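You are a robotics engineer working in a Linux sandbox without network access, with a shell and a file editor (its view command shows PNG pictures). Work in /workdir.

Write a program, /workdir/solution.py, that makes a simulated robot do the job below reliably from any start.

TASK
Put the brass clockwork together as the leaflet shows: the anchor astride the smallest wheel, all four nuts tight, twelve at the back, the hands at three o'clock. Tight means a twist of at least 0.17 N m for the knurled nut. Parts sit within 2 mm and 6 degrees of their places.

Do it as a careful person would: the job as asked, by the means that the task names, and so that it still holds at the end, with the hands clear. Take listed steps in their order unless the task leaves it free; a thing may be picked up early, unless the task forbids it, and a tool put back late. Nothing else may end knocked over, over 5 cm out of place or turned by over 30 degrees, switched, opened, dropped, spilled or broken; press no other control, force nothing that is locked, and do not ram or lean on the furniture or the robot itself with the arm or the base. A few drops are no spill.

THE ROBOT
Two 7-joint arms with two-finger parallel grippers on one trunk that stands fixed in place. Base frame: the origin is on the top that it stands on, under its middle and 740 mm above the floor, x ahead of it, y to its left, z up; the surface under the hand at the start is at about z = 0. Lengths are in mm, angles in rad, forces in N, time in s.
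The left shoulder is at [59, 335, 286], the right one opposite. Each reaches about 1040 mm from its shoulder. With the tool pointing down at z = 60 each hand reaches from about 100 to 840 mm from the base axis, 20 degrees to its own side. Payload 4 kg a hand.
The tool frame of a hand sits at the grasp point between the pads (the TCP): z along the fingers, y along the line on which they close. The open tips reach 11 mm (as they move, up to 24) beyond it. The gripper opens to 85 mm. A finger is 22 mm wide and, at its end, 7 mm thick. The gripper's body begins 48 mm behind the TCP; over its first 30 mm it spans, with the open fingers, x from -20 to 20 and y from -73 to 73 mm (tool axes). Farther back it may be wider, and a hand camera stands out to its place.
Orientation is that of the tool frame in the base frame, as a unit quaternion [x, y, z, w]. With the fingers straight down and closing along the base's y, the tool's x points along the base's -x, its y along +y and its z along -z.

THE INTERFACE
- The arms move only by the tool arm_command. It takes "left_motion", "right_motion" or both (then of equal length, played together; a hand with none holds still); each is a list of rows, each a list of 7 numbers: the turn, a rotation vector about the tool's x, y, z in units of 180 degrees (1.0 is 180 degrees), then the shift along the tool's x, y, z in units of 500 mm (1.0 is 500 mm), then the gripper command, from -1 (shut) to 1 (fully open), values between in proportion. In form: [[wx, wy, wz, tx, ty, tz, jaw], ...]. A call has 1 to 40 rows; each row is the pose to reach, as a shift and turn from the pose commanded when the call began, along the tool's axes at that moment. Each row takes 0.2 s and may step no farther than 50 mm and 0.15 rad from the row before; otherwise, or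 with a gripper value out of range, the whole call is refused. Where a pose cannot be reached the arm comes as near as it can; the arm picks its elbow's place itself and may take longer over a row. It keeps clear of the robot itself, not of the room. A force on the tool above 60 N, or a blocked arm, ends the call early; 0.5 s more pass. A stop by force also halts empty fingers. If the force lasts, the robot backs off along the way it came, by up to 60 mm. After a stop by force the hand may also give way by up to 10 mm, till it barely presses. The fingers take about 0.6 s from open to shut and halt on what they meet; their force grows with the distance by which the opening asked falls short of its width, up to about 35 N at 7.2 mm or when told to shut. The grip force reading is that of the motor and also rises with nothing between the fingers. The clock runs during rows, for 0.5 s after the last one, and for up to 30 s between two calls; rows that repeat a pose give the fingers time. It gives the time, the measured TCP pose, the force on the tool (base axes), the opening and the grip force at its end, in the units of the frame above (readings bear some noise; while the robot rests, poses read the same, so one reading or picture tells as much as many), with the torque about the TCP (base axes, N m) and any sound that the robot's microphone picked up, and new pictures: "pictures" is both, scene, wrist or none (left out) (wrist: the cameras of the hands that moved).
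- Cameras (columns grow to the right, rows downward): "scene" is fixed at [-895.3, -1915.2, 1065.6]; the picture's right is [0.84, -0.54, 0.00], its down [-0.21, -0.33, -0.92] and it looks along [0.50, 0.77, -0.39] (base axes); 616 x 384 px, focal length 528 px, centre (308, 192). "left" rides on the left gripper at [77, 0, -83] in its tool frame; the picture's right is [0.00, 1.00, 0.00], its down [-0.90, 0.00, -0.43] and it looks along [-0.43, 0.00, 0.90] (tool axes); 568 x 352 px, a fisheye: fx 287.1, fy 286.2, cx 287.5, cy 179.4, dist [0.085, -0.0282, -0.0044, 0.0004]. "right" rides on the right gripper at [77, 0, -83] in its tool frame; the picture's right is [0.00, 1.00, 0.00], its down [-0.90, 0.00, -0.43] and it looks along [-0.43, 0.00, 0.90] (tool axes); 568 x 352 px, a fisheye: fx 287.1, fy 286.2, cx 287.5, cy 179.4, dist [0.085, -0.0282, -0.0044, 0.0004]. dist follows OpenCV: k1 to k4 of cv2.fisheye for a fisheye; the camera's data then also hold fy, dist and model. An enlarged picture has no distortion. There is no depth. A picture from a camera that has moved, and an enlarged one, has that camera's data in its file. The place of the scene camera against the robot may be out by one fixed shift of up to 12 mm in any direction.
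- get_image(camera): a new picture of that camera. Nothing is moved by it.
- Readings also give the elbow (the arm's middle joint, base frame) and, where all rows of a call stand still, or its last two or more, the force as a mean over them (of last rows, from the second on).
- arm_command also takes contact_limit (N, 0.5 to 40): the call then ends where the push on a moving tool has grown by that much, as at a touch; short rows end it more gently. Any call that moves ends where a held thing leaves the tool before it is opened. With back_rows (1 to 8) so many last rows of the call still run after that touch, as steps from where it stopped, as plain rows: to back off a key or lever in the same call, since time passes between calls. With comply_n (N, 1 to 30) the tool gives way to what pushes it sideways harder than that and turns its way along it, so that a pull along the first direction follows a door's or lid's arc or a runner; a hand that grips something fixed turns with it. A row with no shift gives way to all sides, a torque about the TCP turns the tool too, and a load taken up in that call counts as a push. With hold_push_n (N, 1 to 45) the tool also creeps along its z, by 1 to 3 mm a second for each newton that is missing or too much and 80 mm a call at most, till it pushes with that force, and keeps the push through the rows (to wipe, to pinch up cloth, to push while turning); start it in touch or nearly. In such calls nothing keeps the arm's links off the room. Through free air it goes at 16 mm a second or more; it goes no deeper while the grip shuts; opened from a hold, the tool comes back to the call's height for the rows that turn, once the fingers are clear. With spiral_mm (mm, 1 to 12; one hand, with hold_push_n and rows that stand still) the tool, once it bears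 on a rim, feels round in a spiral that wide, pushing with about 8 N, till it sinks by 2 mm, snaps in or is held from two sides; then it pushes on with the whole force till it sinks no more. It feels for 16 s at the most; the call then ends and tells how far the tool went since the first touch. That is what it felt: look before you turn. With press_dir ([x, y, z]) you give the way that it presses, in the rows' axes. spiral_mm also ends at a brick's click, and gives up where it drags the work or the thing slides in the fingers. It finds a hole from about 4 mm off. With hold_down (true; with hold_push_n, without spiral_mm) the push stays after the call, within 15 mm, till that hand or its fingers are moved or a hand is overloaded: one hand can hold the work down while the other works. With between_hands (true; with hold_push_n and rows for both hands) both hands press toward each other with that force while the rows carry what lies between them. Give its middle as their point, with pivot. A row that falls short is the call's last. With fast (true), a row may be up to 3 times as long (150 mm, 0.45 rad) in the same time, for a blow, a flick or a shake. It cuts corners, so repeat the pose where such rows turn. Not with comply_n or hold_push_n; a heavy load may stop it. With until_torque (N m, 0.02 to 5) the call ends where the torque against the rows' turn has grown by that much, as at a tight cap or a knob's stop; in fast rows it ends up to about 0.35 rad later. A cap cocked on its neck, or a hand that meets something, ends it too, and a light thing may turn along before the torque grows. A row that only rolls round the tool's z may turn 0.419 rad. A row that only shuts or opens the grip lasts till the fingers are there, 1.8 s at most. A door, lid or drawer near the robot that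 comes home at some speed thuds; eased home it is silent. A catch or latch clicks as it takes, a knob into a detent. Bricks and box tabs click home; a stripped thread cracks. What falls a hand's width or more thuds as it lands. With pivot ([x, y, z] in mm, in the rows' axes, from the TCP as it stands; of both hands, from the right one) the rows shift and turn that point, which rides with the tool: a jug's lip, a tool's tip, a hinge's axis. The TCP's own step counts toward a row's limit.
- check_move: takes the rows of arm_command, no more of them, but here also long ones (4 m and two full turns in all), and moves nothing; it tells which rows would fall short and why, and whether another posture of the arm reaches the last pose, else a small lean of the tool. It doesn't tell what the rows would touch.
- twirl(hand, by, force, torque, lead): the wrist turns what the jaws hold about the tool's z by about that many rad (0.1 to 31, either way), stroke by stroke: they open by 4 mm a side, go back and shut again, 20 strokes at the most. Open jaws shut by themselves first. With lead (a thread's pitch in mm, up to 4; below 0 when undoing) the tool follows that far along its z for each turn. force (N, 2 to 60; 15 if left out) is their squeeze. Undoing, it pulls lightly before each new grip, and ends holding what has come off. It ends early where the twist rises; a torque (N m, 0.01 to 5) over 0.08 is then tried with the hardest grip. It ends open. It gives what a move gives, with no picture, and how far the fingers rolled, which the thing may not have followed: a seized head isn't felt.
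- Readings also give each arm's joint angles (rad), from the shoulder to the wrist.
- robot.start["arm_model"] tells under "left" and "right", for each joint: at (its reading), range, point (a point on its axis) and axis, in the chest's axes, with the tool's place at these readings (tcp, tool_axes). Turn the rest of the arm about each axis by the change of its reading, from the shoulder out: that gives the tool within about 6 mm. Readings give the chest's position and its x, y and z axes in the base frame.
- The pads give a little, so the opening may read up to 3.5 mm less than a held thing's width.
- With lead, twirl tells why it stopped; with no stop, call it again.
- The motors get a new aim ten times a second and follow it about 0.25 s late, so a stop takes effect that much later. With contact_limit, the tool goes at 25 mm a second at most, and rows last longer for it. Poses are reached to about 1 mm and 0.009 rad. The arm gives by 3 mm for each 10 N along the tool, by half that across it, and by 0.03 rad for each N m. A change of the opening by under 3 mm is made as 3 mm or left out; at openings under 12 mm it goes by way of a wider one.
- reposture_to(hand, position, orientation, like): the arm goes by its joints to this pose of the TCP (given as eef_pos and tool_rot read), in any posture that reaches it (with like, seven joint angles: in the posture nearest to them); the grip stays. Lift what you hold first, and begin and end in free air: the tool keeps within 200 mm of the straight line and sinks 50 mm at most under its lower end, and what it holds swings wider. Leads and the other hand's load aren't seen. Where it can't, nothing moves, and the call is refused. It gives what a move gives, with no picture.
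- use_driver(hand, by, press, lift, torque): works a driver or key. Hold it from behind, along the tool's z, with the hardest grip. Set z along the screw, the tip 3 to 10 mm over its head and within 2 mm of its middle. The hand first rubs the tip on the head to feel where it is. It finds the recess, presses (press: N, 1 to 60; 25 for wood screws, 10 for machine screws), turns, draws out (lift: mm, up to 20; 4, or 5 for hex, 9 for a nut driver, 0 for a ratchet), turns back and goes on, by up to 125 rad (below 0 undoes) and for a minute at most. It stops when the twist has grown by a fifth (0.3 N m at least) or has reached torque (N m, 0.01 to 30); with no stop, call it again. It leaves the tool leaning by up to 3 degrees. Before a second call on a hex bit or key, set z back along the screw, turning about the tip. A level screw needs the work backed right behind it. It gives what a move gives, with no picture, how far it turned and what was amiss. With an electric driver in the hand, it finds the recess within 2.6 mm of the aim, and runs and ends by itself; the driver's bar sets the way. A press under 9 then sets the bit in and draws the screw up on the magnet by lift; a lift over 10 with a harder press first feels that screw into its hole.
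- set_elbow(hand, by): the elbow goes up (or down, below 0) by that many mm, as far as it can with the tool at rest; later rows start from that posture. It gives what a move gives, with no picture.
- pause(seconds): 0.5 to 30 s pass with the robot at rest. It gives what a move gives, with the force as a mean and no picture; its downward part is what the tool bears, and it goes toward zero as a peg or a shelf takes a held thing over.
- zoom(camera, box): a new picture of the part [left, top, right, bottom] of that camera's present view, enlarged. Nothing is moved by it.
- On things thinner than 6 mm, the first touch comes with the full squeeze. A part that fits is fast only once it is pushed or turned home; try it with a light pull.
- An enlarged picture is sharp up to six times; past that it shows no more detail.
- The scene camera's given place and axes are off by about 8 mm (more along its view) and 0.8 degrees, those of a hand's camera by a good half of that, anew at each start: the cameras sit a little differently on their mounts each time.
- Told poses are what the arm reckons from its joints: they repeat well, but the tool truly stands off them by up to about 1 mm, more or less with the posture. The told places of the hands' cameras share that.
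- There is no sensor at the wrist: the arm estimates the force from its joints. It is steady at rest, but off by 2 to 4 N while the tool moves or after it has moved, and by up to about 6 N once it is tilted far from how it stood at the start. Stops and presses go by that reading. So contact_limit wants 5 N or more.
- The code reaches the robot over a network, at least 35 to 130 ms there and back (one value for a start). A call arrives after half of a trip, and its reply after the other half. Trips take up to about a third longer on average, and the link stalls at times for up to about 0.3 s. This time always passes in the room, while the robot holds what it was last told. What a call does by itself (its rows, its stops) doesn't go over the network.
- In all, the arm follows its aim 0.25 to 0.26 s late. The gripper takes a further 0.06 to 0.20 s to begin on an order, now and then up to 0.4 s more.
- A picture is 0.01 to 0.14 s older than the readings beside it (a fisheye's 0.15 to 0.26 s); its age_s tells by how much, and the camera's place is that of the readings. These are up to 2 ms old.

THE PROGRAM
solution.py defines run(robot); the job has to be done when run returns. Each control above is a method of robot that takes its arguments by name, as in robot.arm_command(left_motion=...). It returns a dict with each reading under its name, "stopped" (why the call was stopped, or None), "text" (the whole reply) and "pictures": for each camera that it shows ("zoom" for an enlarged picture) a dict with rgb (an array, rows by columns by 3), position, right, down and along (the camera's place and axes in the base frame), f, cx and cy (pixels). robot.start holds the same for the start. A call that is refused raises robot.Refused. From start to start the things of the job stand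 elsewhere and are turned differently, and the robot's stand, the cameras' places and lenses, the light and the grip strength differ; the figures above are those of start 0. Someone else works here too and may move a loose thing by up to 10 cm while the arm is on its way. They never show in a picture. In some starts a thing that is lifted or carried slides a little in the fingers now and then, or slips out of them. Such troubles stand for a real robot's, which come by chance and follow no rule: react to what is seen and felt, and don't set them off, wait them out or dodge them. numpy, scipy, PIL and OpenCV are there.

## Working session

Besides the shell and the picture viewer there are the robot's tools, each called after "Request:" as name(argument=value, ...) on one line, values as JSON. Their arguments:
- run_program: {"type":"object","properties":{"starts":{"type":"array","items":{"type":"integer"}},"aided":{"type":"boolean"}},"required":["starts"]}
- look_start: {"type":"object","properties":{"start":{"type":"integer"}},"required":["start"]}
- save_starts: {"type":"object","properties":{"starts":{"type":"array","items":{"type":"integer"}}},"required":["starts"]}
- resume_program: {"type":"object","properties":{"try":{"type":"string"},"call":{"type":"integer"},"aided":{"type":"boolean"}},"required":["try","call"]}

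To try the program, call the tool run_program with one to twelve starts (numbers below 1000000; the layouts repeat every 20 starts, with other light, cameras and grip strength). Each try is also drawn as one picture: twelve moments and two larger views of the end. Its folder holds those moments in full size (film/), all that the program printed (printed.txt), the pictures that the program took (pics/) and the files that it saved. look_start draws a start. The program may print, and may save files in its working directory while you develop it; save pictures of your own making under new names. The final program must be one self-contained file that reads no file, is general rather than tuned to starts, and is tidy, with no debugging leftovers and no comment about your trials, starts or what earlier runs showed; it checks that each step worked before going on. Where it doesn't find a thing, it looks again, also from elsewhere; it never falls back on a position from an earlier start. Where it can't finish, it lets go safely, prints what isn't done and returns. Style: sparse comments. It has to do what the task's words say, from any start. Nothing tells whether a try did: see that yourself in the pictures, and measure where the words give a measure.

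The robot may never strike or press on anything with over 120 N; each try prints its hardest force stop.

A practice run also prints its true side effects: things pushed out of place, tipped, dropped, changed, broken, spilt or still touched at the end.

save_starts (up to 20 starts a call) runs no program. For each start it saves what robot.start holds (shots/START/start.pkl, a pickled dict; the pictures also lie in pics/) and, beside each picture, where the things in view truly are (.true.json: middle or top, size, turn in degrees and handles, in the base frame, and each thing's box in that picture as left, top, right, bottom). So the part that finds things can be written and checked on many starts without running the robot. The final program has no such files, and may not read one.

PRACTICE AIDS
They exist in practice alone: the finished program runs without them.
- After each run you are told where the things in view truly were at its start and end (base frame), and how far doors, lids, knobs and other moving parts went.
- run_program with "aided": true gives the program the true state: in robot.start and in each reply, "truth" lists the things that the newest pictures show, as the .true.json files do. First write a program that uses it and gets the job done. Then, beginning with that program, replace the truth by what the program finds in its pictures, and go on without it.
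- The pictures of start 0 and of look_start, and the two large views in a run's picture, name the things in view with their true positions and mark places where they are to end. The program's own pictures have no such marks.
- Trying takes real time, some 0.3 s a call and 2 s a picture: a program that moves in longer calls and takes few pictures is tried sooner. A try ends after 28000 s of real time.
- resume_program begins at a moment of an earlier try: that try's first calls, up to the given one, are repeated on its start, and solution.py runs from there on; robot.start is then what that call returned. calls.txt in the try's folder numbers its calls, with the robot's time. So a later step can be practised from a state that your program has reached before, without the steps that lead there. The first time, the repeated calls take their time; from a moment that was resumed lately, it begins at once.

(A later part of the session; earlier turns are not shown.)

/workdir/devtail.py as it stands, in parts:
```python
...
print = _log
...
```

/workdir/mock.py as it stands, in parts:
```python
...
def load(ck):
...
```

Request:
run_program(starts=[140,141,142,143,144,145,146,147,153,156])

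```text
start 140: the program ran to its end; ended at 1828 s after 617 calls; force stops 0; side effects: none; picture: runs/035_start140/film.png
truly, at the start (base frame, mm): movement block middle [331.0, -4.0, 46.0], turned -91.0 degrees; great wheel middle [406.0, 210.0, 33.0], turned 145.0 degrees; centre wheel middle [384.0, 341.0, 33.0], turned -122.0 degrees; third wheel middle [248.0, 155.0, 20.0], turned -113.0 degrees; escape wheel middle [285.0, 252.0, 33.0], turned 20.0 degrees; anchor middle [52.0, 236.0, 25.0], turned -143.0 degrees; pillar middle [149.0, -53.0, 26.0], turned -173.0 degrees; pillar middle [120.0, -379.0, 26.0], turned 42.0 degrees; pillar middle [249.0, -262.0, 26.0], turned 98.0 degrees; pillar middle [341.0, -153.0, 26.0], turned 146.0 degrees; front plate middle [475.0, -246.0, 27.0], turned -80.0 degrees; clock face middle [507.0, 36.0, 7.0], turned -91.0 degrees; hour hand middle [536.0, 142.0, 5.0], turned 94.0 degrees; minute hand middle [520.0, 263.0, 5.0], turned -69.0 degrees; knurled nut middle [93.0, -26.0, 6.0], turned -23.0 degrees; knurled nut middle [90.0, -119.0, 6.0], turned 59.0 degrees
truly, at the end (base frame, mm): movement block middle [330.0, -4.0, 46.0], turned -91.0 degrees; great wheel middle [296.0, 25.0, 53.0], turned 134.0 degrees; centre wheel middle [331.0, -3.0, 53.0], turned -166.0 degrees; third wheel middle [349.0, -36.0, 53.0], turned -106.0 degrees; escape wheel middle [374.0, -13.0, 53.0], turned -15.0 degrees; anchor middle [379.0, 15.0, 53.0], turned -101.0 degrees; pillar middle [397.0, 61.0, 54.0], turned 171.0 degrees; pillar middle [263.0, -69.0, 53.0], turned 130.0 degrees; pillar middle [265.0, 64.0, 54.0], turned 127.0 degrees; pillar middle [395.0, -70.0, 53.0], turned 98.0 degrees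; front plate middle [330.0, -4.0, 97.0], turned -91.0 degrees; clock face middle [331.0, -4.0, 88.0], turned -91.0 degrees; hour hand middle [330.0, -18.0, 100.0], turned -180.0 degrees; minute hand middle [354.0, -4.0, 109.0], turned -91.0 degrees; knurled nut middle [263.0, -69.0, 88.0], turned -44.0 degrees; knurled nut middle [397.0, 61.0, 88.0], turned 98.0 degrees
ALL DONE

start 141: the program ran to its end; ended at 1509 s after 512 calls; force stops 0; side effects: none; picture: runs/035_start141/film.png
truly, at the start (base frame, mm): movement block middle [279.0, -25.0, 46.0], turned -92.0 degrees; great wheel middle [290.0, 154.0, 33.0], turned -86.0 degrees; centre wheel middle [311.0, 379.0, 25.0], turned -10.0 degrees; third wheel middle [196.0, 136.0, 33.0], turned -86.0 degrees; escape wheel middle [265.0, 253.0, 33.0], turned 111.0 degrees; anchor middle [197.0, 284.0, 33.0], turned 4.0 degrees; pillar middle [138.0, -422.0, 26.0], turned 5.0 degrees; pillar middle [228.0, -181.0, 26.0], turned -154.0 degrees; pillar middle [119.0, 17.0, 26.0], turned -97.0 degrees; pillar middle [464.0, -179.0, 26.0], turned 79.0 degrees; front plate middle [274.0, -372.0, 24.0], turned 85.0 degrees; clock face middle [455.0, -40.0, 7.0], turned -90.0 degrees; hour hand middle [434.0, 152.0, 5.0], turned -50.0 degrees; minute hand middle [416.0, 274.0, 5.0], turned 9.0 degrees; knurled nut middle [265.0, -234.0, 6.0], turned -177.0 degrees; knurled nut middle [58.0, -129.0, 6.0], turned 109.0 degrees
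truly, at the end (base frame, mm): movement block middle [279.0, -25.0, 46.0], turned -92.0 degrees; great wheel middle [245.0, 4.0, 53.0], turned -122.0 degrees; centre wheel middle [279.0, -25.0, 53.0], turned 178.0 degrees; third wheel middle [298.0, -58.0, 53.0], turned -107.0 degrees; escape wheel middle [322.0, -35.0, 53.0], turned 104.0 degrees; anchor middle [327.0, -7.0, 53.0], turned -102.0 degrees; pillar middle [211.0, -89.0, 54.0], turned 110.0 degrees; pillar middle [343.0, -92.0, 54.0], turned -140.0 degrees; pillar middle [214.0, 43.0, 54.0], turned 125.0 degrees; front plate middle [278.0, -25.0, 97.0], turned 88.0 degrees; clock face middle [455.0, -40.0, 7.0], turned -90.0 degrees; hour hand middle [434.0, 152.0, 5.0], turned -50.0 degrees; minute hand middle [416.0, 274.0, 5.0], turned 9.0 degrees; knurled nut middle [343.0, -92.0, 88.0], turned 173.0 degrees; knurled nut middle [214.0, 43.0, 88.0], turned -94.0 degrees; knurled nut middle [211.0, -89.0, 91.0], turned 154.0 degrees
GAVE UP nut too many setbacks

start 142: the program ran to its end; ended at 1816 s after 589 calls; force stops 0; side effects: none; picture: runs/035_start142/film.png
truly, at the start (base frame, mm): movement block middle [324.0, -85.0, 46.0], turned 87.0 degrees; great wheel middle [418.0, 91.0, 30.0], turned 60.0 degrees; centre wheel middle [389.0, 280.0, 23.0], turned 19.0 degrees; third wheel middle [260.0, 88.0, 33.0], turned -90.0 degrees; escape wheel middle [117.0, 38.0, 25.0], turned -129.0 degrees; anchor middle [320.0, 256.0, 33.0], turned 28.0 degrees; pillar middle [66.0, -98.0, 26.0], turned -17.0 degrees; pillar middle [170.0, -476.0, 26.0], turned 71.0 degrees; pillar middle [243.0, -428.0, 26.0], turned 14.0 degrees; pillar middle [104.0, -158.0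, 26.0], turned 12.0 degrees; front plate middle [385.0, -456.0, 24.0], turned -83.0 degrees; clock face middle [511.0, -123.0, 7.0], turned -1.0 degrees; hour hand middle [510.0, 7.0, 5.0], turned -177.0 degrees; minute hand middle [501.0, 105.0, 5.0], turned -178.0 degrees; knurled nut middle [221.0, -252.0, 6.0], turned -68.0 degrees; knurled nut middle [299.0, -293.0, 6.0], turned 77.0 degrees
truly, at the end (base frame, mm): movement block middle [324.0, -83.0, 46.0], turned -90.0 degrees; great wheel middle [289.0, -54.0, 53.0], turned 0.0 degrees; centre wheel middle [325.0, -83.0, 53.0], turned 45.0 degrees; third wheel middle [344.0, -116.0, 53.0], turned -105.0 degrees; escape wheel middle [367.0, -92.0, 53.0], turned -136.0 degrees; anchor middle [373.0, -64.0, 53.0], turned -100.0 degrees; pillar middle [390.0, -17.0, 54.0], turned -52.0 degrees; pillar middle [258.0, -148.0, 54.0], turned 86.0 degrees; pillar middle [259.0, -16.0, 54.0], turned 161.0 degrees; pillar middle [389.0, -149.0, 54.0], turned -81.0 degrees; front plate middle [325.0, -82.0, 97.0], turned -90.0 degrees; clock face middle [325.0, -81.0, 88.0], turned -91.0 degrees; hour hand middle [325.0, -96.0, 100.0], turned -180.0 degrees; minute hand middle [348.0, -82.0, 109.0], turned -90.0 degrees; knurled nut middle [390.0, -149.0, 88.0], turned -68.0 degrees; knurled nut middle [391.0, -17.0, 88.0], turned 101.0 degrees
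ALL DONE

start 143: the program ran to its end; ended at 1509 s after 517 calls; force stops 0; side effects: none; picture: runs/035_start143/film.png
truly, at the start (base frame, mm): movement block middle [320.0, 0.0, 46.0], turned -90.0 degrees; great wheel middle [347.0, 183.0, 33.0], turned -85.0 degrees; centre wheel middle [512.0, 250.0, 25.0], turned 129.0 degrees; third wheel middle [159.0, 66.0, 25.0], turned 35.0 degrees; escape wheel middle [247.0, 242.0, 33.0], turned -85.0 degrees; anchor middle [187.0, 417.0, 25.0], turned 113.0 degrees; pillar middle [221.0, -157.0, 26.0], turned -142.0 degrees; pillar middle [166.0, -50.0, 26.0], turned 8.0 degrees; pillar middle [459.0, -80.0, 26.0], turned 168.0 degrees; pillar middle [285.0, -284.0, 26.0], turned 44.0 degrees; front plate middle [477.0, -214.0, 27.0], turned -98.0 degrees; clock face middle [503.0, 11.0, 7.0], turned -88.0 degrees; hour hand middle [442.0, 155.0, 5.0], turned 102.0 degrees; minute hand middle [490.0, 222.0, 5.0], turned -77.0 degrees; knurled nut middle [349.0, -129.0, 6.0], turned 99.0 degrees; knurled nut middle [287.0, -160.0, 6.0], turned 139.0 degrees
truly, at the end (base frame, mm): movement block middle [320.0, 0.0, 46.0], turned -90.0 degrees; great wheel middle [286.0, 28.0, 53.0], turned -105.0 degrees; centre wheel middle [320.0, 0.0, 53.0], turned 75.0 degrees; third wheel middle [340.0, -33.0, 53.0], turned 31.0 degrees; escape wheel middle [363.0, -10.0, 53.0], turned -119.0 degrees; anchor middle [368.0, 19.0, 53.0], turned -100.0 degrees; pillar middle [253.0, 67.0, 54.0], turned -112.0 degrees; pillar middle [387.0, 66.0, 54.0], turned -7.0 degrees; pillar middle [386.0, -65.0, 54.0], turned 123.0 degrees; pillar middle [254.0, -66.0, 54.0], turned 52.0 degrees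; front plate middle [320.0, 0.0, 97.0], turned -90.0 degrees; clock face middle [503.0, 11.0, 7.0], turned -88.0 degrees; hour hand middle [442.0, 155.0, 5.0], turned 102.0 degrees; minute hand middle [490.0, 222.0, 5.0], turned -77.0 degrees; knurled nut middle [386.0, -66.0, 88.0], turned 58.0 degrees; knurled nut middle [386.0, 66.0, 88.0], turned 147.0 degrees
GAVE UP nut too many setbacks

start 144: the program ran to its end; ended at 1740 s after 580 calls; force stops 0; side effects: none; picture: runs/035_start144/film.png
truly, at the start (base frame, mm): movement block middle [320.0, 0.0, 46.0], turned -90.0 degrees; great wheel middle [439.0, 178.0, 25.0], turned 11.0 degrees; centre wheel middle [472.0, 324.0, 25.0], turned 29.0 degrees; third wheel middle [338.0, 153.0, 33.0], turned -52.0 degrees; escape wheel middle [260.0, 265.0, 33.0], turned -90.0 degrees; anchor middle [328.0, 395.0, 25.0], turned 138.0 degrees; pillar middle [173.0, -68.0, 26.0], turned 173.0 degrees; pillar middle [134.0, -15.0, 26.0], turned -85.0 degrees; pillar middle [541.0, -164.0, 26.0], turned -14.0 degrees; pillar middle [274.0, -311.0, 26.0], turned -7.0 degrees; front plate middle [446.0, -309.0, 26.0], turned -102.0 degrees; clock face middle [497.0, 8.0, 7.0], turned -85.0 degrees; hour hand middle [523.0, 181.0, 5.0], turned -160.0 degrees; minute hand middle [573.0, 291.0, 5.0], turned -81.0 degrees; knurled nut middle [215.0, -199.0, 6.0], turned 51.0 degrees; knurled nut middle [306.0, -140.0, 6.0], turned -109.0 degrees
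truly, at the end (base frame, mm): movement block middle [320.0, 0.0, 46.0], turned -90.0 degrees; great wheel middle [285.0, 28.0, 53.0], turned 15.0 degrees; centre wheel middle [320.0, 0.0, 53.0], turned 15.0 degrees; third wheel middle [339.0, -33.0, 53.0], turned -90.0 degrees; escape wheel middle [363.0, -9.0, 53.0], turned -75.0 degrees; anchor middle [368.0, 19.0, 53.0], turned -100.0 degrees; pillar middle [385.0, -65.0, 53.0], turned 113.0 degrees; pillar middle [253.0, -66.0, 54.0], turned -81.0 degrees; pillar middle [253.0, 66.0, 54.0], turned -7.0 degrees; pillar middle [386.0, 67.0, 53.0], turned -37.0 degrees; front plate middle [321.0, 1.0, 97.0], turned -90.0 degrees; clock face middle [497.0, 8.0, 7.0], turned -85.0 degrees; hour hand middle [523.0, 181.0, 5.0], turned -160.0 degrees; minute hand middle [573.0, 291.0, 5.0], turned -81.0 degrees; knurled nut middle [385.0, 66.0, 88.0], turned 58.0 degrees; knurled nut middle [386.0, -66.0, 88.0], turned -146.0 degrees
GAVE UP nut too many setbacks

start 145: the program ran to its end; ended at 1304 s after 497 calls; force stops 0; side effects: none; picture: runs/035_start145/film.png
truly, at the start (base frame, mm): movement block middle [306.0, 13.0, 46.0], turned -90.0 degrees; great wheel middle [413.0, 206.0, 33.0], turned -166.0 degrees; centre wheel middle [347.0, 380.0, 33.0], turned 130.0 degrees; third wheel middle [131.0, 112.0, 25.0], turned 98.0 degrees; escape wheel middle [105.0, 218.0, 25.0], turned -138.0 degrees; anchor middle [250.0, 368.0, 33.0], turned -129.0 degrees; pillar middle [127.0, 40.0, 26.0], turned -48.0 degrees; pillar middle [499.0, -94.0, 26.0], turned 118.0 degrees; pillar middle [399.0, -114.0, 26.0], turned 114.0 degrees; pillar middle [231.0, -217.0, 26.0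], turned 12.0 degrees; front plate middle [435.0, -238.0, 27.0], turned -93.0 degrees; clock face middle [498.0, 0.0, 7.0], turned -92.0 degrees; hour hand middle [507.0, 113.0, 5.0], turned 91.0 degrees; minute hand middle [533.0, 223.0, 5.0], turned 177.0 degrees; knurled nut middle [135.0, -76.0, 6.0], turned 61.0 degrees; knurled nut middle [160.0, -177.0, 6.0], turned 38.0 degrees
truly, at the end (base frame, mm): movement block middle [306.0, 14.0, 46.0], turned -89.0 degrees; great wheel middle [272.0, 41.0, 53.0], turned -164.0 degrees; centre wheel middle [306.0, 13.0, 53.0], turned 76.0 degrees; third wheel middle [326.0, -19.0, 53.0], turned 76.0 degrees; escape wheel middle [350.0, 5.0, 53.0], turned 46.0 degrees; anchor middle [354.0, 34.0, 53.0], turned -99.0 degrees; pillar middle [371.0, 81.0, 54.0], turned -98.0 degrees; pillar middle [239.0, 79.0, 54.0], turned 113.0 degrees; pillar middle [373.0, -51.0, 54.0], turned 56.0 degrees; pillar middle [241.0, -53.0, 54.0], turned 13.0 degrees; front plate middle [307.0, 13.0, 98.0], turned -89.0 degrees; clock face middle [498.0, 0.0, 7.0], turned -92.0 degrees; hour hand middle [507.0, 113.0, 5.0], turned 91.0 degrees; minute hand middle [533.0, 223.0, 5.0], turned 177.0 degrees; knurled nut middle [373.0, -52.0, 88.0], turned 65.0 degrees; knurled nut middle [371.0, 80.0, 88.0], turned 56.0 degrees
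GAVE UP nut too many setbacks

start 146: the program ran to its end; ended at 1791 s after 618 calls; force stops 0; side effects: none; picture: runs/035_start146/film.png
truly, at the start (base frame, mm): movement block middle [538.0, 178.0, 46.0], turned -3.0 degrees; great wheel middle [721.0, -42.0, 33.0], turned 137.0 degrees; centre wheel middle [865.0, -39.0, 33.0], turned 109.0 degrees; third wheel middle [718.0, 66.0, 33.0], turned -11.0 degrees; escape wheel middle [717.0, 228.0, 25.0], turned 57.0 degrees; anchor middle [798.0, 197.0, 25.0], turned 170.0 degrees; pillar middle [163.0, -5.0, 26.0], turned 12.0 degrees; pillar middle [217.0, 22.0, 26.0], turned 76.0 degrees; pillar middle [248.0, -186.0, 26.0], turned -161.0 degrees; pillar middle [542.0, 24.0, 26.0], turned -96.0 degrees; front plate middle [340.0, -51.0, 27.0], turned -177.0 degrees; clock face middle [563.0, -144.0, 7.0], turned 177.0 degrees; hour hand middle [693.0, -152.0, 5.0], turned -144.0 degrees; minute hand middle [863.0, -125.0, 5.0], turned -114.0 degrees; knurled nut middle [479.0, 12.0, 6.0], turned 177.0 degrees; knurled nut middle [383.0, 125.0, 6.0], turned 177.0 degrees
truly, at the end (base frame, mm): movement block middle [539.0, 179.0, 46.0], turned -179.0 degrees; great wheel middle [567.0, 215.0, 53.0], turned 166.0 degrees; third wheel middle [507.0, 159.0, 53.0], turned 1.0 degrees; escape wheel middle [531.0, 136.0, 53.0], turned 46.0 degrees; anchor middle [559.0, 131.0, 53.0], turned 171.0 degrees; pillar middle [604.0, 246.0, 54.0], turned 134.0 degrees; pillar middle [606.0, 114.0, 54.0], turned 83.0 degrees; pillar middle [471.0, 244.0, 54.0], turned -99.0 degrees; pillar middle [474.0, 112.0, 54.0], turned -50.0 degrees; front plate middle [539.0, 179.0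, 97.0], turned -88.0 degrees; clock face middle [540.0, 180.0, 88.0], turned -178.0 degrees; hour hand middle [525.0, 179.0, 100.0], turned 92.0 degrees; minute hand middle [540.0, 156.0, 109.0], turned -178.0 degrees; knurled nut middle [472.0, 244.0, 88.0], turned -166.0 degrees; knurled nut middle [606.0, 114.0, 88.0], turned 160.0 degrees; knurled nut middle [474.0, 112.0, 88.0], turned 59.0 degrees
ALL DONE

start 147: the program ran to its end; ended at 1841 s after 601 calls; force stops 0; side effects: none; picture: runs/035_start147/film.png
truly, at the start (base frame, mm): movement block middle [165.0, 87.0, 46.0], turned -178.0 degrees; great wheel middle [289.0, 307.0, 33.0], turned -60.0 degrees; centre wheel middle [312.0, 518.0, 25.0], turned 116.0 degrees; third wheel middle [149.0, 249.0, 33.0], turned 142.0 degrees; escape wheel middle [193.0, 353.0, 33.0], turned -104.0 degrees; anchor middle [187.0, 481.0, 11.0], turned 28.0 degrees; pillar middle [181.0, -113.0, 26.0], turned 126.0 degrees; pillar middle [196.0, -50.0, 26.0], turned 168.0 degrees; pillar middle [239.0, -352.0, 26.0], turned -136.0 degrees; pillar middle [465.0, 59.0, 26.0], turned 165.0 degrees; front plate middle [372.0, -224.0, 25.0], turned -64.0 degrees; clock face middle [368.0, 114.0, 7.0], turned -80.0 degrees; hour hand middle [480.0, 234.0, 5.0], turned -87.0 degrees; minute hand middle [447.0, 338.0, 5.0], turned -47.0 degrees; knurled nut middle [307.0, 13.0, 6.0], turned -83.0 degrees; knurled nut middle [238.0, -55.0, 6.0], turned -105.0 degrees
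truly, at the end (base frame, mm): movement block middle [192.0, 103.0, 46.0], turned -91.0 degrees; great wheel middle [157.0, 131.0, 53.0], turned -91.0 degrees; centre wheel middle [192.0, 102.0, 53.0], turned -1.0 degrees; third wheel middle [211.0, 69.0, 53.0], turned -106.0 degrees; escape wheel middle [236.0, 93.0, 53.0], turned -76.0 degrees; anchor middle [241.0, 121.0, 53.0], turned -100.0 degrees; pillar middle [258.0, 169.0, 54.0], turned 127.0 degrees; pillar middle [257.0, 37.0, 54.0], turned -174.0 degrees; pillar middle [124.0, 37.0, 53.0], turned -122.0 degrees; pillar middle [126.0, 170.0, 54.0], turned -158.0 degrees; front plate middle [192.0, 103.0, 97.0], turned 0.0 degrees; clock face middle [192.0, 102.0, 88.0], turned -91.0 degrees; hour hand middle [193.0, 88.0, 100.0], turned -180.0 degrees; minute hand middle [216.0, 102.0, 109.0], turned -90.0 degrees; knurled nut middle [257.0, 36.0, 88.0], turned -126.0 degrees; knurled nut middle [258.0, 168.0, 88.0], turned -96.0 degrees
ALL DONE

start 153: the program ran to its end; ended at 1702 s after 555 calls; force stops 0; side effects: none; picture: runs/035_start153/film.png
truly, at the start (base frame, mm): movement block middle [311.0, 82.0, 46.0], turned -91.0 degrees; great wheel middle [403.0, 306.0, 33.0], turned -98.0 degrees; centre wheel middle [432.0, 484.0, 25.0], turned -115.0 degrees; third wheel middle [291.0, 298.0, 33.0], turned -34.0 degrees; escape wheel middle [152.0, 286.0, 25.0], turned -71.0 degrees; anchor middle [163.0, 423.0, 25.0], turned 95.0 degrees; pillar middle [148.0, 217.0, 26.0], turned 171.0 degrees; pillar middle [297.0, -120.0, 26.0], turned 170.0 degrees; pillar middle [106.0, -229.0, 26.0], turned 155.0 degrees; pillar middle [251.0, -182.0, 26.0],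 turned -177.0 degrees; front plate middle [446.0, -119.0, 27.0], turned -92.0 degrees; clock face middle [497.0, 111.0, 7.0], turned -80.0 degrees; hour hand middle [454.0, 219.0, 5.0], turned -53.0 degrees; minute hand middle [509.0, 374.0, 5.0], turned -117.0 degrees; knurled nut middle [171.0, -59.0, 6.0], turned -10.0 degrees; knurled nut middle [329.0, -73.0, 6.0], turned -8.0 degrees
truly, at the end (base frame, mm): movement block middle [311.0, 82.0, 46.0], turned -90.0 degrees; great wheel middle [276.0, 111.0, 53.0], turned -166.0 degrees; centre wheel middle [311.0, 82.0, 53.0], turned -165.0 degrees; third wheel middle [331.0, 49.0, 53.0], turned -105.0 degrees; escape wheel middle [354.0, 73.0, 53.0], turned -30.0 degrees; anchor middle [360.0, 101.0, 53.0], turned -101.0 degrees; pillar middle [378.0, 147.0, 54.0], turned -129.0 degrees; pillar middle [376.0, 17.0, 54.0], turned -175.0 degrees; pillar middle [244.0, 17.0, 54.0], turned 111.0 degrees; pillar middle [245.0, 149.0, 54.0], turned -150.0 degrees; front plate middle [312.0, 82.0, 97.0], turned -91.0 degrees; clock face middle [312.0, 82.0, 88.0], turned -91.0 degrees; hour hand middle [312.0, 68.0, 100.0], turned 180.0 degrees; minute hand middle [335.0, 82.0, 109.0], turned -91.0 degrees; knurled nut middle [377.0, 148.0, 88.0], turned 22.0 degrees; knurled nut middle [376.0, 16.0, 88.0], turned -23.0 degrees
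ALL DONE

start 156: the program ran to its end; ended at 1523 s after 483 calls; force stops 0; side effects: none; picture: runs/035_start156/film.png
truly, at the start (base frame, mm): movement block middle [235.0, -300.0, 46.0], turned 172.0 degrees; great wheel middle [345.0, -67.0, 33.0], turned -86.0 degrees; centre wheel middle [326.0, 110.0, 25.0], turned -175.0 degrees; third wheel middle [248.0, -53.0, 33.0], turned -174.0 degrees; escape wheel middle [103.0, -108.0, 25.0], turned 0.0 degrees; anchor middle [209.0, 69.0, 33.0], turned -55.0 degrees; pillar middle [89.0, -504.0, 26.0], turned -148.0 degrees; pillar middle [240.0, -529.0, 26.0], turned -161.0 degrees; pillar middle [324.0, -658.0, 26.0], turned -62.0 degrees; pillar middle [60.0, -614.0, 26.0], turned -11.0 degrees; front plate middle [460.0, -556.0, 26.0], turned 100.0 degrees; clock face middle [463.0, -277.0, 7.0], turned -104.0 degrees; hour hand middle [486.0, -139.0, 5.0], turned -13.0 degrees; minute hand middle [469.0, -81.0, 5.0], turned -85.0 degrees; knurled nut middle [401.0, -423.0, 6.0], turned -56.0 degrees; knurled nut middle [278.0, -458.0, 6.0], turned -102.0 degrees
truly, at the end (base frame, mm): movement block middle [302.0, -244.0, 46.0], turned -89.0 degrees; great wheel middle [267.0, -217.0, 53.0], turned -120.0 degrees; centre wheel middle [302.0, -244.0, 53.0], turned 151.0 degrees; third wheel middle [322.0, -277.0, 53.0], turned -164.0 degrees; escape wheel middle [345.0, -253.0, 53.0], turned -29.0 degrees; anchor middle [350.0, -225.0, 53.0], turned -99.0 degrees; pillar middle [368.0, -310.0, 54.0], turned -128.0 degrees; pillar middle [235.0, -178.0, 54.0], turned -65.0 degrees; pillar middle [236.0, -311.0, 54.0], turned 63.0 degrees; front plate middle [302.0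, -245.0, 97.0], turned 90.0 degrees; clock face middle [463.0, -277.0, 7.0], turned -104.0 degrees; hour hand middle [486.0, -139.0, 5.0], turned -13.0 degrees; minute hand middle [469.0, -81.0, 5.0], turned -85.0 degrees; knurled nut middle [368.0, -310.0, 88.0], turned -20.0 degrees; knurled nut middle [367.0, -178.0, 88.0], turned -35.0 degrees; knurled nut middle [236.0, -311.0, 91.0], turned -101.0 degrees
GAVE UP nut too many setbacks
```

```bash
cd /workdir && for s in 141 143 144 145 156; do echo "#### $s"; grep -n -E "Setback|!!" runs/035_start$s/log.txt | cut -c1-200 | awk '{$1="";$2="";print}' | sort | uniq -c | sort -rn | head -5; done; grep -n "Setback" runs/035_start143/log.txt | head -3
```

```text
#### 141
     18   Setback: the arm fell short
      7   !! right the arm fell short | from [ 1.01 284.28 115.6 2.1 0.01 0. ] to [ 1.01 284.28 131.6 2.1 0.01 0. ] got [ 1.01 284.28 115.6 2.1 0.01 0. ] joints
      3   !! right the arm fell short | from [ 1.01 284.28 115.6 2.1 0.01 0. ] to [ 1.01 284.28 131.6 2.1 0.01 0. ] got [ 1.01 284.37 115.6 2.1 0.01 0. ] joints
      2   !! right the arm fell short | from [ 1.01 284.37 115.6 2.1 0.01 0. ] to [ 1.01 284.37 131.6 2.1 0.01 0. ] got [ 1.01 284.28 115.6 2.1 0.01 0. ] joints
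      1   240 Setback: the centre wheel is not where it was
#### 143
     18   Setback: the arm fell short
     13   !! right the arm fell short | from [ 0.94 327.14 115.4 2.08 0.01 -0. ] to [ 0.94 327.14 131.4 2.08 0.01 -0. ] got [ 0.94 327.14 115.4 2.08 0.01 -0. ] joints
      1   1666 Setback: the arm fell short
      1   1666 !! left the arm fell short | from [ -0.68 419.82 116.7 -1.87 0.01 0.01] to [ -0.68 418.56 114.49 1.57 0. 0. ] got [ -0.68 418.04 114.3 1.98 -0. -0. ] joints
      1   1345 !! right the arm fell short | from [ 0.68 417.96 127.9 1.98 0. 0. ] to [ 0.68 417.96 320. 1.98 0. 0. ] got [ 0.68 415.95 181.9 1.99 0. -0.01] joints
#### 144
     19   Setback: the arm fell short
     13   !! right the arm fell short | from [ 0.94 326.93 113.5 2.09 0. 0. ] to [ 0.94 326.93 129.5 2.09 0. 0. ] got [ 0.94 326.93 113.5 2.09 0. 0. ] joints
      1   647 Setback: the pillar left the fingers
      1   639 !! left reposture_to was refused: it found no way there; nothing moved [ 0.12 355.79 168.3 1.01 -0.32 0.2 ] [689.9471564048437, 403.8574690198231, 168.32196971081453]
      1   568 Setback: the pillar left the fingers
#### 145
     17   Setback: the arm fell short
     14   !! right the arm fell short | from [ 1.16 446.32 119.5 2.42 -0. -0. ] to [ 1.16 446.32 135.5 2.42 -0. -0. ] got [ 1.16 446.32 119.5 2.42 -0. -0. ] joints
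      1   571 Setback: the anchor is not where it was
      1   437 Setback: the escape wheel is not where it was
      1   1412 Setback: the arm fell short
#### 156
     14   Setback: no free way for the left arm
      3   Setback: the arm fell short
      1   937 Setback: the nut is not where it was
      1   !! right the arm fell short | from [ 0.46 342.97 113.7 -1.86 0. -0.01] to [ 0.46 342.81 113.76 1.57 0. 0. ] got [ 0.46 341.86 113.4 1.73 0. -0. ] joints
      1   !! right the arm fell short | from [ 0.46 342.75 111.9 -1.86 -0.01 -0.01] to [ 0.46 342.96 111.21 1.57 0. 0. ] got [ 0.46 341.95 111.3 1.74 0. 0. ] joints
289: 687.5  1120 Setback: the arm fell short
294: 778.9  1341 Setback: the arm fell short
322: 947.0  1666 Setback: the arm fell short
```

```bash
cd /workdir && n=$(grep -n "Setback" runs/035_start143/log.txt | head -1 | cut -d: -f1); sed -n "$((n-25)),$((n+25))p" runs/035_start143/log.txt | cut -c1-230
```

```text
 578.1   847 front plate: share 0.94 presence 0.99 tilt 0.000 moved [-0.36  0.04 -0.18 -0.    0.    0.91]
 578.1   847 confirm [-0.36  0.04 -0.18  0.   -0.   -0.  ]
 578.1   847 == checkpoint 10 after call 314
 578.1   849 plan nut: direct 2.4 relay inf
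 591.2   861    [v103 take_stock right]
 591.2   864    [v104 take_stock right]
 591.2   864 nut: share 0.84 presence 1.00 tilt 0.000 moved [ 0.21  0.04  1.19 -0.02  0.02  0.  ]
 594.4   867    [v105 approach right]
 594.4   868 nut: share 0.79 presence 1.00 tilt 0.000 moved [ 0.12  0.01  0.45  0.   -0.   -0.  ]
 594.4   868 grip: right last True lean 0.00 tool 0.00
 600.2   873 gripped 23.2 23.6 [-0.4, 0.7, -0.8] [-0.28  0.14 -0.2  -0.   -0.01 -0.  ]
 606.1   886    [v106 gauge right]
 606.1   886 nut in hand: share 0.74 0.74 moved [0.05 0.12 0.04 0.   0.   0.  ]
 606.1   888    [v107 sight_seat right]
 606.1   889 block: share 0.74 moved [ 0.21  0.59  0.29 -0.   -0.   -0.53]
 606.1   891    [v108 sight_seat right]
 606.1   891 guide: share 0.51 moved [ 0.12  0.44 -0.   -0.    0.    0.1 ]
 610.7   901 lowered True [-0.22 -0.52  7.04 -0.    0.   -0.01] [-1.0, -0.6, -0.1]
 613.7   908    [v109 sits_right right]
 613.7   908 nut: share 0.78 presence 0.99 tilt 0.000 moved [-0.29  0.22  0.16 -0.    0.    0.  ]
 613.7   908 confirm [-0.29  0.22  0.16  0.   -0.   -0.01]
 619.1   914    [v110 tighten right]
 619.1   914 nut: share 0.78 presence 0.98 tilt 0.000 moved [-0.14 -0.04  0.22 -0.   -0.    0.  ]
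 682.4  1115 twirl 16.005 None [ 1.07  0.05 -1.71  0.02  0.01  2.85] [1.03, 0.545, 0.511, 1.883, -0.361, 0.817, -1.513] ['fingers rolled: 16.005', 'strokes: 6']
 687.5  1120    !! right the arm fell short | from [  0.68 419.35 115.3   -1.87   0.01   0.01] to [  0.68 418.48 114.46   1.57   0.     0.  ] got [  0.68 417.5  114.6    1.98  -0.    -0.  ] joints [1.4, 1.56, 2.089, 1.92, -1.374, 
 687.5  1120 Setback: the arm fell short
 709.6  1137    [v111 tighten right]
 709.6  1138 nut: share 0.77 presence 0.99 tilt 0.000 moved [-0.23 -0.06  0.35  0.54 -0.29  0.  ]
 773.8  1334 twirl 16.005 None [ 1.2   0.71 -1.76  0.01  0.    2.85] [1.026, 0.545, 0.499, 1.892, -0.354, 0.798, -1.52] ['fingers rolled: 16.005', 'strokes: 6']
 778.9  1341    !! right the arm fell short | from [  0.68 419.65 112.7   -1.86   0.     0.  ] to [  0.68 418.26 111.92   1.57   0.     0.  ] got [  0.68 418.1  112.2    1.98   0.     0.  ] joints [1.4, 1.566, 2.086, 1.915, -1.377
 778.9  1341 Setback: the arm fell short
 783.5  1345    !! right the arm fell short | from [  0.68 417.96 127.9    1.98   0.     0.  ] to [  0.68 417.96 320.     1.98   0.     0.  ] got [  0.68 415.95 181.9    1.99   0.    -0.01] joints [1.405, 1.401, 2.131, 1.836, -1.2
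 805.0  1363    [v112 tighten left]
 805.0  1363 nut: share 0.87 presence 0.99 tilt 0.000 moved [-0.06  1.3   1.26  0.54 -0.29 -0.  ]
 838.2  1466 twirl 6.423 the twist at the wrist rose to the torque asked for [ 0.06 -1.38 -0.22 -0.   -0.   -2.45] [0.559, 0.754, -0.548, 1.536, 0.44, 0.976, 0.531] ['fingers rolled: 6.423', 'strokes: 4', 'stopped: the twist at th
 839.6  1468 == checkpoint 11 after call 363
 839.6  1470 plan nut: direct 2.8 relay inf
 845.9  1478    [v113 take_stock left]
 845.9  1480    [v114 take_stock left]
 845.9  1480 nut: share 0.83 presence 1.00 tilt 0.000 moved [-0.36 -0.23  2.06 -0.    0.    0.  ]
 848.6  1483    [v115 approach left]
 848.6  1483 nut: share 0.79 presence 1.00 tilt 0.000 moved [-0.15 -0.21  0.06  0.   -0.   -0.  ]
 848.6  1483 grip: left last True lean 0.00 tool 0.00
 854.4  1489 gripped 23.2 23.4 [1.0, 0.0, 2.0] [-0.42 -0.47  0.08  0.   -0.    0.  ]
 859.9  1498    [v116 gauge left]
 859.9  1498 nut in hand: share 0.73 0.73 moved [-0.33 -0.1   0.11 -0.    0.02 -0.  ]
 859.9  1500    [v117 sight_seat left]
 859.9  1500 block: share 0.76 moved [-0.75 -0.37  0.1   0.    0.   -1.16]
 859.9  1502    [v118 sight_seat left]
 859.9  1502 guide: share 0.72 moved [-0.23 -0.03  0.   -0.   -0.    0.04]
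 868.7  1514 lowered True [ 0.04  0.17  7.43 -0.   -0.   -0.  ] [0.9, -0.2, 1.7]
```

```bash
cd /workdir && grep -h -E " twirl " runs/035_start1{40,42,46,53}/log.txt | sed -E "s/the twist at the wrist rose to the torque asked for/TQ/; s/\['fingers rolled: [0-9.]+', //; s/, 'stopped.*//" | cut -c14-170 | head -50; grep -h '!!' runs/035_start143/log.txt | cut -c1-420 | sed -n '1p;3p;5p;6p'
```

```text
twirl 16.005 None [ 0.67 -0.25 -3.64 -0.   -0.01  2.84] [0.499, 0.81, -0.674, 1.489, 0.557, 1.044, 1.438] 'strokes: 6']
twirl 16.005 None [-0.88 -0.28 -1.99  0.   -0.01  2.84] [1.004, 0.55, 0.511, 1.89, -0.38, 0.792, -1.501] 'strokes: 6']
twirl 6.196 TQ [-0.86  0.01 -0.15 -0.   -0.   -2.08] [0.902, 0.534, 0.349, 1.878, -0.25, 0.775, -0.276] 'strokes: 4'
twirl 16.005 None [ 0.89 -0.13 -2.24  0.01 -0.01  2.86] [0.187, 0.663, -0.735, 1.813, 0.559, 0.894, 1.346] 'strokes: 6']
twirl 16.005 None [ 0.47 -0.04 -3.3   0.01 -0.01  2.85] [0.182, 0.674, -0.744, 1.817, 0.574, 0.89, 1.339] 'strokes: 6']
twirl 5.899 TQ [ 0.68  0.16 -0.55 -0.01 -0.   -1.93] [0.36, 0.585, -0.442, 1.833, 0.326, 0.796, 0.065] 'strokes: 4'
twirl 16.005 None [ 0.15 -0.01 -3.22  0.   -0.    2.85] [0.278, 0.534, -0.866, 2.121, 0.6, 0.754, 1.25] 'strokes: 6']
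twirl 16.005 None [-0.01 -0.39 -3.27  0.02 -0.01  2.85] [0.271, 0.55, -0.874, 2.115, 0.609, 0.761, 1.241] 'strokes: 6']
twirl 5.637 TQ [ 0.16 -0.22 -0.83  0.    0.   -2.94] [0.333, 0.51, -0.782, 2.129, 0.553, 0.716, 0.801] 'strokes: 4'
twirl 16.005 None [ 0.91 -0.07 -1.91 -0.01 -0.01  2.85] [0.609, 0.7, -0.773, 1.766, 0.609, 0.93, 1.316] 'strokes: 6']
twirl 16.005 None [ 1.53  0.64 -2.97 -0.01 -0.    2.84] [0.607, 0.707, -0.773, 1.773, 0.621, 0.92, 1.314] 'strokes: 6']
twirl 5.637 TQ [-0.97  0.31 -0.62  0.01 -0.01 -2.83] [1.351, 0.398, 0.565, 2.182, -0.339, 0.644, -0.895] 'strokes: 4'
twirl 16.005 None [ 0.01 -0.77 -1.52  0.01 -0.02  2.85] [0.874, 0.468, 0.532, 2.032, -0.37, 0.737, -1.48] 'strokes: 6']
twirl 16.005 None [-1.06 -0.27 -1.47  0.01 -0.02  2.85] [0.88, 0.473, 0.538, 2.037, -0.382, 0.728, -1.466] 'strokes: 6']
twirl 6.789 TQ [-1.1  -0.34 -1.22 -0.01  0.   -2.86] [0.904, 0.487, 0.564, 2.032, -0.389, 0.737, -0.89] 'strokes: 4'
twirl 16.005 None [-0.63 -1.21 -1.73 -0.01 -0.02  2.84] [1.058, 0.586, 0.459, 1.787, -0.349, 0.833, -1.553] 'strokes: 6']
twirl 16.005 None [-1.05 -0.   -0.98  0.02 -0.    2.84] [1.056, 0.602, 0.461, 1.765, -0.347, 0.862, -1.55] 'strokes: 6']
twirl 5.463 TQ [-1.14 -0.57 -0.63 -0.01 -0.   -2.51] [1.063, 0.606, 0.468, 1.77, -0.351, 0.853, -0.621] 'strokes: 4'
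twirl 16.005 None [-0.15  0.77 -3.12 -0.01  0.01  2.84] [0.487, 0.628, -0.82, 1.939, 0.621, 0.834, 1.283] 'strokes: 6']
twirl 16.005 None [ 0.79  0.48 -0.77  0.01 -0.    2.84] [0.487, 0.639, -0.819, 1.92, 0.607, 0.857, 1.292] 'strokes: 6']
twirl 6.161 TQ [-1.02 -0.78 -0.72 -0.    0.01 -2.41] [1.272, 0.443, 0.375, 2.058, -0.269, 0.682, -0.559] 'strokes: 4'
twirl 16.005 None [-0.84 -1.04 -1.38 -0.   -0.02  2.85] [1.136, 0.26, 0.494, 2.365, -0.25, 0.55, -1.571] 'strokes: 6']
twirl 15.359 None [-1.14 -0.64 -2.33  0.01  0.01  0.35] [1.744, 0.929, 1.733, 2.374, -0.997, 1.236, -3.044] 'strokes: 6']
twirl 7.295 TQ [-0.74 -0.44 -0.39 -0.01 -0.    2.74] [1.766, 0.677, 1.513, 2.382, -0.888, 0.932, -0.876] 'strokes: 5'
twirl 16.005 None [-0.06 -0.85 -2.35 -0.01 -0.02  2.84] [0.073, 0.702, -0.668, 1.695, 0.541, 0.939, 1.396] 'strokes: 6']
twirl 16.005 None [-0.22 -1.03 -2.4   0.01  0.02  2.84] [0.038, 0.719, -0.696, 1.691, 0.534, 0.937, 1.417] 'strokes: 6']
twirl 6.266 TQ [ 0.13  0.06  0.44  0.01  0.   -2.55] [0.991, 0.88, 0.368, 1.166, -0.307, 1.143, -0.777] 'strokes: 4'
twirl 16.005 None [-0.57 -1.2  -2.66 -0.01 -0.03  2.83] [0.129, 0.895, -0.534, 1.216, 0.471, 1.15, 1.564] 'strokes: 6']
twirl 16.005 None [-0.21 -1.16 -2.22  0.01  0.01  2.85] [0.115, 0.906, -0.541, 1.204, 0.452, 1.155, 1.567] 'strokes: 6']
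twirl 5.952 TQ [-0.51 -0.51  0.03 -0.    0.01 -2.21] [0.162, 0.883, -0.436, 1.211, 0.37, 1.131, 0.901] 'strokes: 4'
twirl 16.005 None [ 0.59 -1.08 -2.26  0.01 -0.    2.84] [-0.14, 0.831, -0.552, 1.365, 0.454, 1.084, 1.538] 'strokes: 6']
twirl 16.005 None [-0.14 -1.67 -1.92  0.01  0.01  2.84] [-0.148, 0.834, -0.557, 1.368, 0.452, 1.077, 1.543] 'strokes: 6']
twirl 6.423 TQ [ 0.24 -0.44 -0.47 -0.01  0.01 -2.69] [-0.117, 0.817, -0.497, 1.379, 0.414, 1.054, 0.812] 'strokes: 4'
twirl 16.005 None [-0.33 -1.11 -2.29  0.   -0.02  2.84] [-0.243, 0.618, -0.674, 1.857, 0.518, 0.852, 1.381] 'strokes: 6']
twirl 16.005 None [-0.16 -0.96 -3.04  0.01 -0.01  2.85] [-0.25, 0.632, -0.682, 1.854, 0.527, 0.853, 1.372] 'strokes: 6']
twirl 5.637 TQ [-0.27 -1.33 -0.69  0.   -0.01 -2.58] [-0.197, 0.593, -0.579, 1.869, 0.435, 0.801, 0.599] 'strokes: 4'
twirl 16.005 None [ 1.69  0.1  -1.57  0.01  0.01  2.83] [1.11, 0.623, 0.436, 1.707, -0.319, 0.897, -1.588] 'strokes: 6']
twirl 16.005 None [ 1.74 -0.2  -1.53  0.01 -0.01  2.84] [1.1, 0.616, 0.428, 1.726, -0.337, 0.869, -1.56] 'strokes: 6']
twirl 5.463 TQ [-0.78 -1.45  0.62  0.    0.   -2.59] [0.386, 0.648, -0.604, 1.773, 0.471, 0.869, 0.597] 'strokes: 4'
twirl 16.005 None [-0.11 -0.72 -1.7   0.02 -0.01  2.86] [-0.028, 0.559, -0.77, 2.014, 0.543, 0.799, 1.312] 'strokes: 6']
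twirl 16.005 None [ 0.09 -0.65 -1.15  0.02 -0.    2.85] [-0.042, 0.565, -0.782, 2.019, 0.553, 0.792, 1.314] 'strokes: 6']
twirl 5.637 TQ [-0.75 -1.19 -0.3  -0.    0.01 -2.84] [0.014, 0.539, -0.705, 2.032, 0.511, 0.756, 0.759] 'strokes: 4'
twirl 16.005 None [-0.46 -0.88 -1.81 -0.   -0.02  2.85] [0.079, 0.379, -0.883, 2.339, 0.525, 0.63, 1.272] 'strokes: 6']
twirl 15.359 None [-1.76 -1.38 -1.66 -0.01 -0.01  0.33] [-0.168, 0.99, -1.656, 2.351, 1.094, 1.23, 3.023] 'strokes: 6']
twirl 6.842 TQ [-0.86 -0.68 -0.72 -0.01  0.01 -2.75] [-0.077, 0.517, -1.136, 2.339, 0.742, 0.726, 0.339] 'strokes: 5'
twirl 16.005 None [-0.55 -0.64 -2.42 -0.01 -0.01  2.85] [0.449, 0.576, -0.843, 2.035, 0.616, 0.806, 1.244] 'strokes: 6']
twirl 16.005 None [-0.77 -0.8  -0.87  0.01 -0.01  2.84] [0.431, 0.588, -0.857, 2.032, 0.613, 0.808, 1.253] 'strokes: 6']
twirl 6.336 TQ [-0.59 -0.53 -0.22  0.01  0.   -2.41] [0.597, 0.503, -0.607, 2.047, 0.442, 0.721, 0.387] 'strokes: 4'
 687.5  1120    !! right the arm fell short | from [  0.68 419.35 115.3   -1.87   0.01   0.01] to [  0.68 418.48 114.46   1.57   0.     0.  ] got [  0.68 417.5  114.6    1.98  -0.    -0.  ] joints [1.4, 1.56, 2.089, 1.92, -1.374, 2.049, -3.058] elbow [146.0, 82.0, 284.0] model elbow [ 218. -202.  655.] time: 687.5 left_eef_pos: [315.4, 505.4, 320.0] left_tool_rot: [0.955, 0.297, 0.0, 0.0] left_wrist_force: [1.9, -0.2
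 783.5  1345    !! right the arm fell short | from [  0.68 417.96 127.9    1.98   0.     0.  ] to [  0.68 417.96 320.     1.98   0.     0.  ] got [  0.68 415.95 181.9    1.99   0.    -0.01] joints [1.405, 1.401, 2.131, 1.836, -1.236, 2.049, -3.058] elbow [143.0, 77.1, 351.8] model elbow [ 184. -230.  676.] time: 783.5 left_eef_pos: [315.5, 505.4, 319.9] left_tool_rot: [0.955, 0.297, 0.0, 0.0] left_wrist_force: [1.5, 
1037.1  1827    !! left the arm fell short | from [ -0.68 419.5  113.9   -1.87   0.01   0.01] to [ -0.68 418.58 111.94   1.57   0.     0.  ] got [ -0.68 417.46 111.9    1.98   0.     0.01] joints [0.047, 1.616, -2.053, 1.859, 1.466, 2.049, 3.061] elbow [481.0, 324.8, 271.9] model elbow [221. 199. 652.] time: 1037.1 left_eef_pos: [384.2, 67.0, 111.9] left_tool_rot: [0.796, 0.605, 0.0, -0.004] left_wrist_force: [1.5, 1
1214.0  2129    !! left the arm fell short | from [ -0.94 327.4  115.9   -1.87   0.     0.01] to [ -0.94 326.48 114.59   1.57   0.     0.  ] got [ -0.94 325.3  113.9    1.69   0.01  -0.  ] joints [0.264, 1.609, -2.121, 2.159, 1.283, 2.051, 3.056] elbow [470.0, 235.0, 275.0] model elbow [145. 212. 681.] time: 1214.0 left_eef_pos: [252.0, 67.4, 113.9] left_tool_rot: [0.931, 0.365, 0.004, 0.001] left_wrist_force: [1.4, 
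```

```bash
cd /workdir && grep -h -E " twirl " runs/032_start1{21,24}/log.txt | sed -E "s/the twist at the wrist rose to the torque asked for/TQ/; s/\['fingers rolled: [0-9.]+', //; s/, 'stopped.*//" | cut -c14-170 | head -24; python - <<'E'
import pickle,glob
d=pickle.load(open('runs/035_start143/ck_10.pkl','rb'))
for s in ('left','right'):
    print(s,d['arm_model'][s]['range'])
E
ls runs/035_start143 | grep -v '^v\|^ck'; grep -n twirl runs/035_start143/calls.txt | head -4 | cut -c1-300
```

```text
twirl 16.005 None [ 0.87 -0.92 -2.72 -0.01  0.01  2.85] [1.384, 0.572, 0.967, 2.068, -0.637, 0.831, -2.983] 'strokes: 6']
twirl 15.882 None [-0.03 -1.02 -1.67 -0.01 -0.01 -0.19] [1.456, 0.637, 1.098, 2.072, -0.733, 0.892, -3.07] 'strokes: 6']
twirl 5.864 TQ [ 0.77 -0.62 -0.84 -0.   -0.01  1.02] [1.258, 0.511, 0.771, 2.073, -0.522, 0.749, -2.274] 'strokes: 4'
twirl 16.005 None [-1.28  0.37 -3.81 -0.01 -0.02  2.84] [0.145, 0.752, -1.026, 1.894, 0.798, 0.977, 2.445] 'strokes: 6']
twirl 16.005 None [-0.88  0.27 -2.56  0.01  0.   -0.29] [0.099, 0.817, -1.122, 1.888, 0.869, 1.037, 2.67] 'strokes: 6']
twirl 5.76 TQ [-0.58  0.27 -1.01  0.    0.01  1.24] [0.234, 0.661, -0.826, 1.897, 0.628, 0.866, 1.651] 'strokes: 4'
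twirl 16.005 None [-0.8   0.57 -2.62 -0.02 -0.    2.84] [0.248, 0.728, -1.246, 2.155, 0.906, 0.946, 2.487] 'strokes: 6']
twirl 16.005 None [-0.9   1.27 -4.27  0.01 -0.01 -0.29] [0.239, 0.806, -1.321, 2.155, 0.981, 1.028, 2.693] 'strokes: 6']
twirl 5.76 TQ [-0.4   0.57 -0.22  0.    0.    1.13] [0.312, 0.625, -1.075, 2.152, 0.771, 0.827, 1.805] 'strokes: 4'
twirl 16.005 None [-1.04  0.3  -2.82 -0.    0.01  2.85] [0.648, 0.757, -0.922, 1.784, 0.724, 0.969, 1.874] 'strokes: 6']
twirl 16.005 None [-1.14  0.5  -2.97  0.   -0.   -0.29] [0.623, 0.803, -0.991, 1.775, 0.787, 1.021, 2.108] 'strokes: 6']
twirl 5.829 TQ [-0.74  0.4  -0.83 -0.    0.01  1.18] [0.759, 0.677, -0.705, 1.787, 0.548, 0.878, 1.138] 'strokes: 4'
twirl 16.005 None [ 0.62 -0.98 -1.46  0.   -0.01  2.85] [1.213, 0.602, 0.794, 1.906, -0.567, 0.867, -2.782] 'strokes: 6']
twirl 16.005 None [ 0.42 -1.58 -0.41  0.01  0.01 -0.29] [1.288, 0.658, 0.937, 1.906, -0.677, 0.934, -2.967] 'strokes: 6']
twirl 6.039 TQ [ 1.22 -0.78 -0.26  0.    0.    0.93] [1.162, 0.592, 0.712, 1.899, -0.511, 0.843, -2.206] 'strokes: 4'
twirl 16.005 None [-1.13 -0.21 -1.46 -0.02  0.01  2.85] [0.003, 0.798, -1.091, 1.868, 0.85, 1.016, 2.754] 'strokes: 6']
twirl 15.882 None [-1.03 -0.21 -0.91  0.01 -0.   -0.17] [0.003, 0.841, -1.136, 1.85, 0.89, 1.077, 2.89] 'strokes: 6']
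twirl 5.864 TQ [-0.93 -0.01 -0.79 -0.01  0.    1.14] [0.098, 0.7, -0.881, 1.871, 0.684, 0.895, 1.946] 'strokes: 4'
twirl 16.005 None [-1.01 -0.43 -2.5  -0.01  0.01  2.84] [0.105, 0.731, -1.25, 2.152, 0.906, 0.942, 2.611] 'strokes: 6']
twirl 16.005 None [-1.61 -0.13 -1.96 -0.01 -0.02 -0.3 ] [0.086, 0.803, -1.332, 2.161, 0.986, 1.014, 2.817] 'strokes: 6']
twirl 6.021 TQ [-0.81  0.27  0.29  0.    0.    1.16] [0.183, 0.623, -1.068, 2.145, 0.766, 0.829, 1.901] 'strokes: 4'
twirl 15.359 None [-0.38  0.3  -2.76  0.   -0.01 -2.8 ] [0.44, 0.888, -1.164, 1.791, 0.922, 1.115, 2.965] 'strokes: 6']
twirl 15.708 None [-0.68  0.4  -3.51  0.   -0.   -0.  ] [0.438, 0.911, -1.183, 1.791, 0.946, 1.134, 2.948] 'strokes: 6']
twirl 6.51 TQ [-0.48  0.3  -0.71  0.   -0.01  2.79] [0.778, 0.62, -0.504, 1.792, 0.393, 0.838, 0.632] 'strokes: 5'
left [[-3.05433, 3.05433], [-2.19911, 2.19911], [-3.05433, 3.05433], [0.03491, 2.53073], [-3.05433, 3.05433], [-2.04204, 2.04204], [-3.05433, 3.05433]]
right [[-3.05433, 3.05433], [-2.19911, 2.19911], [-3.05433, 3.05433], [0.03491, 2.53073], [-3.05433, 3.05433], [-2.04204, 2.04204], [-3.05433, 3.05433]]
calls.txt
film
film.png
log.txt
pics
printed.txt
solution.py
340:340 682.4 s twirl
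350:350 773.8 s twirl
362:362 838.2 s twirl
390:390 941.9 s twirl
```

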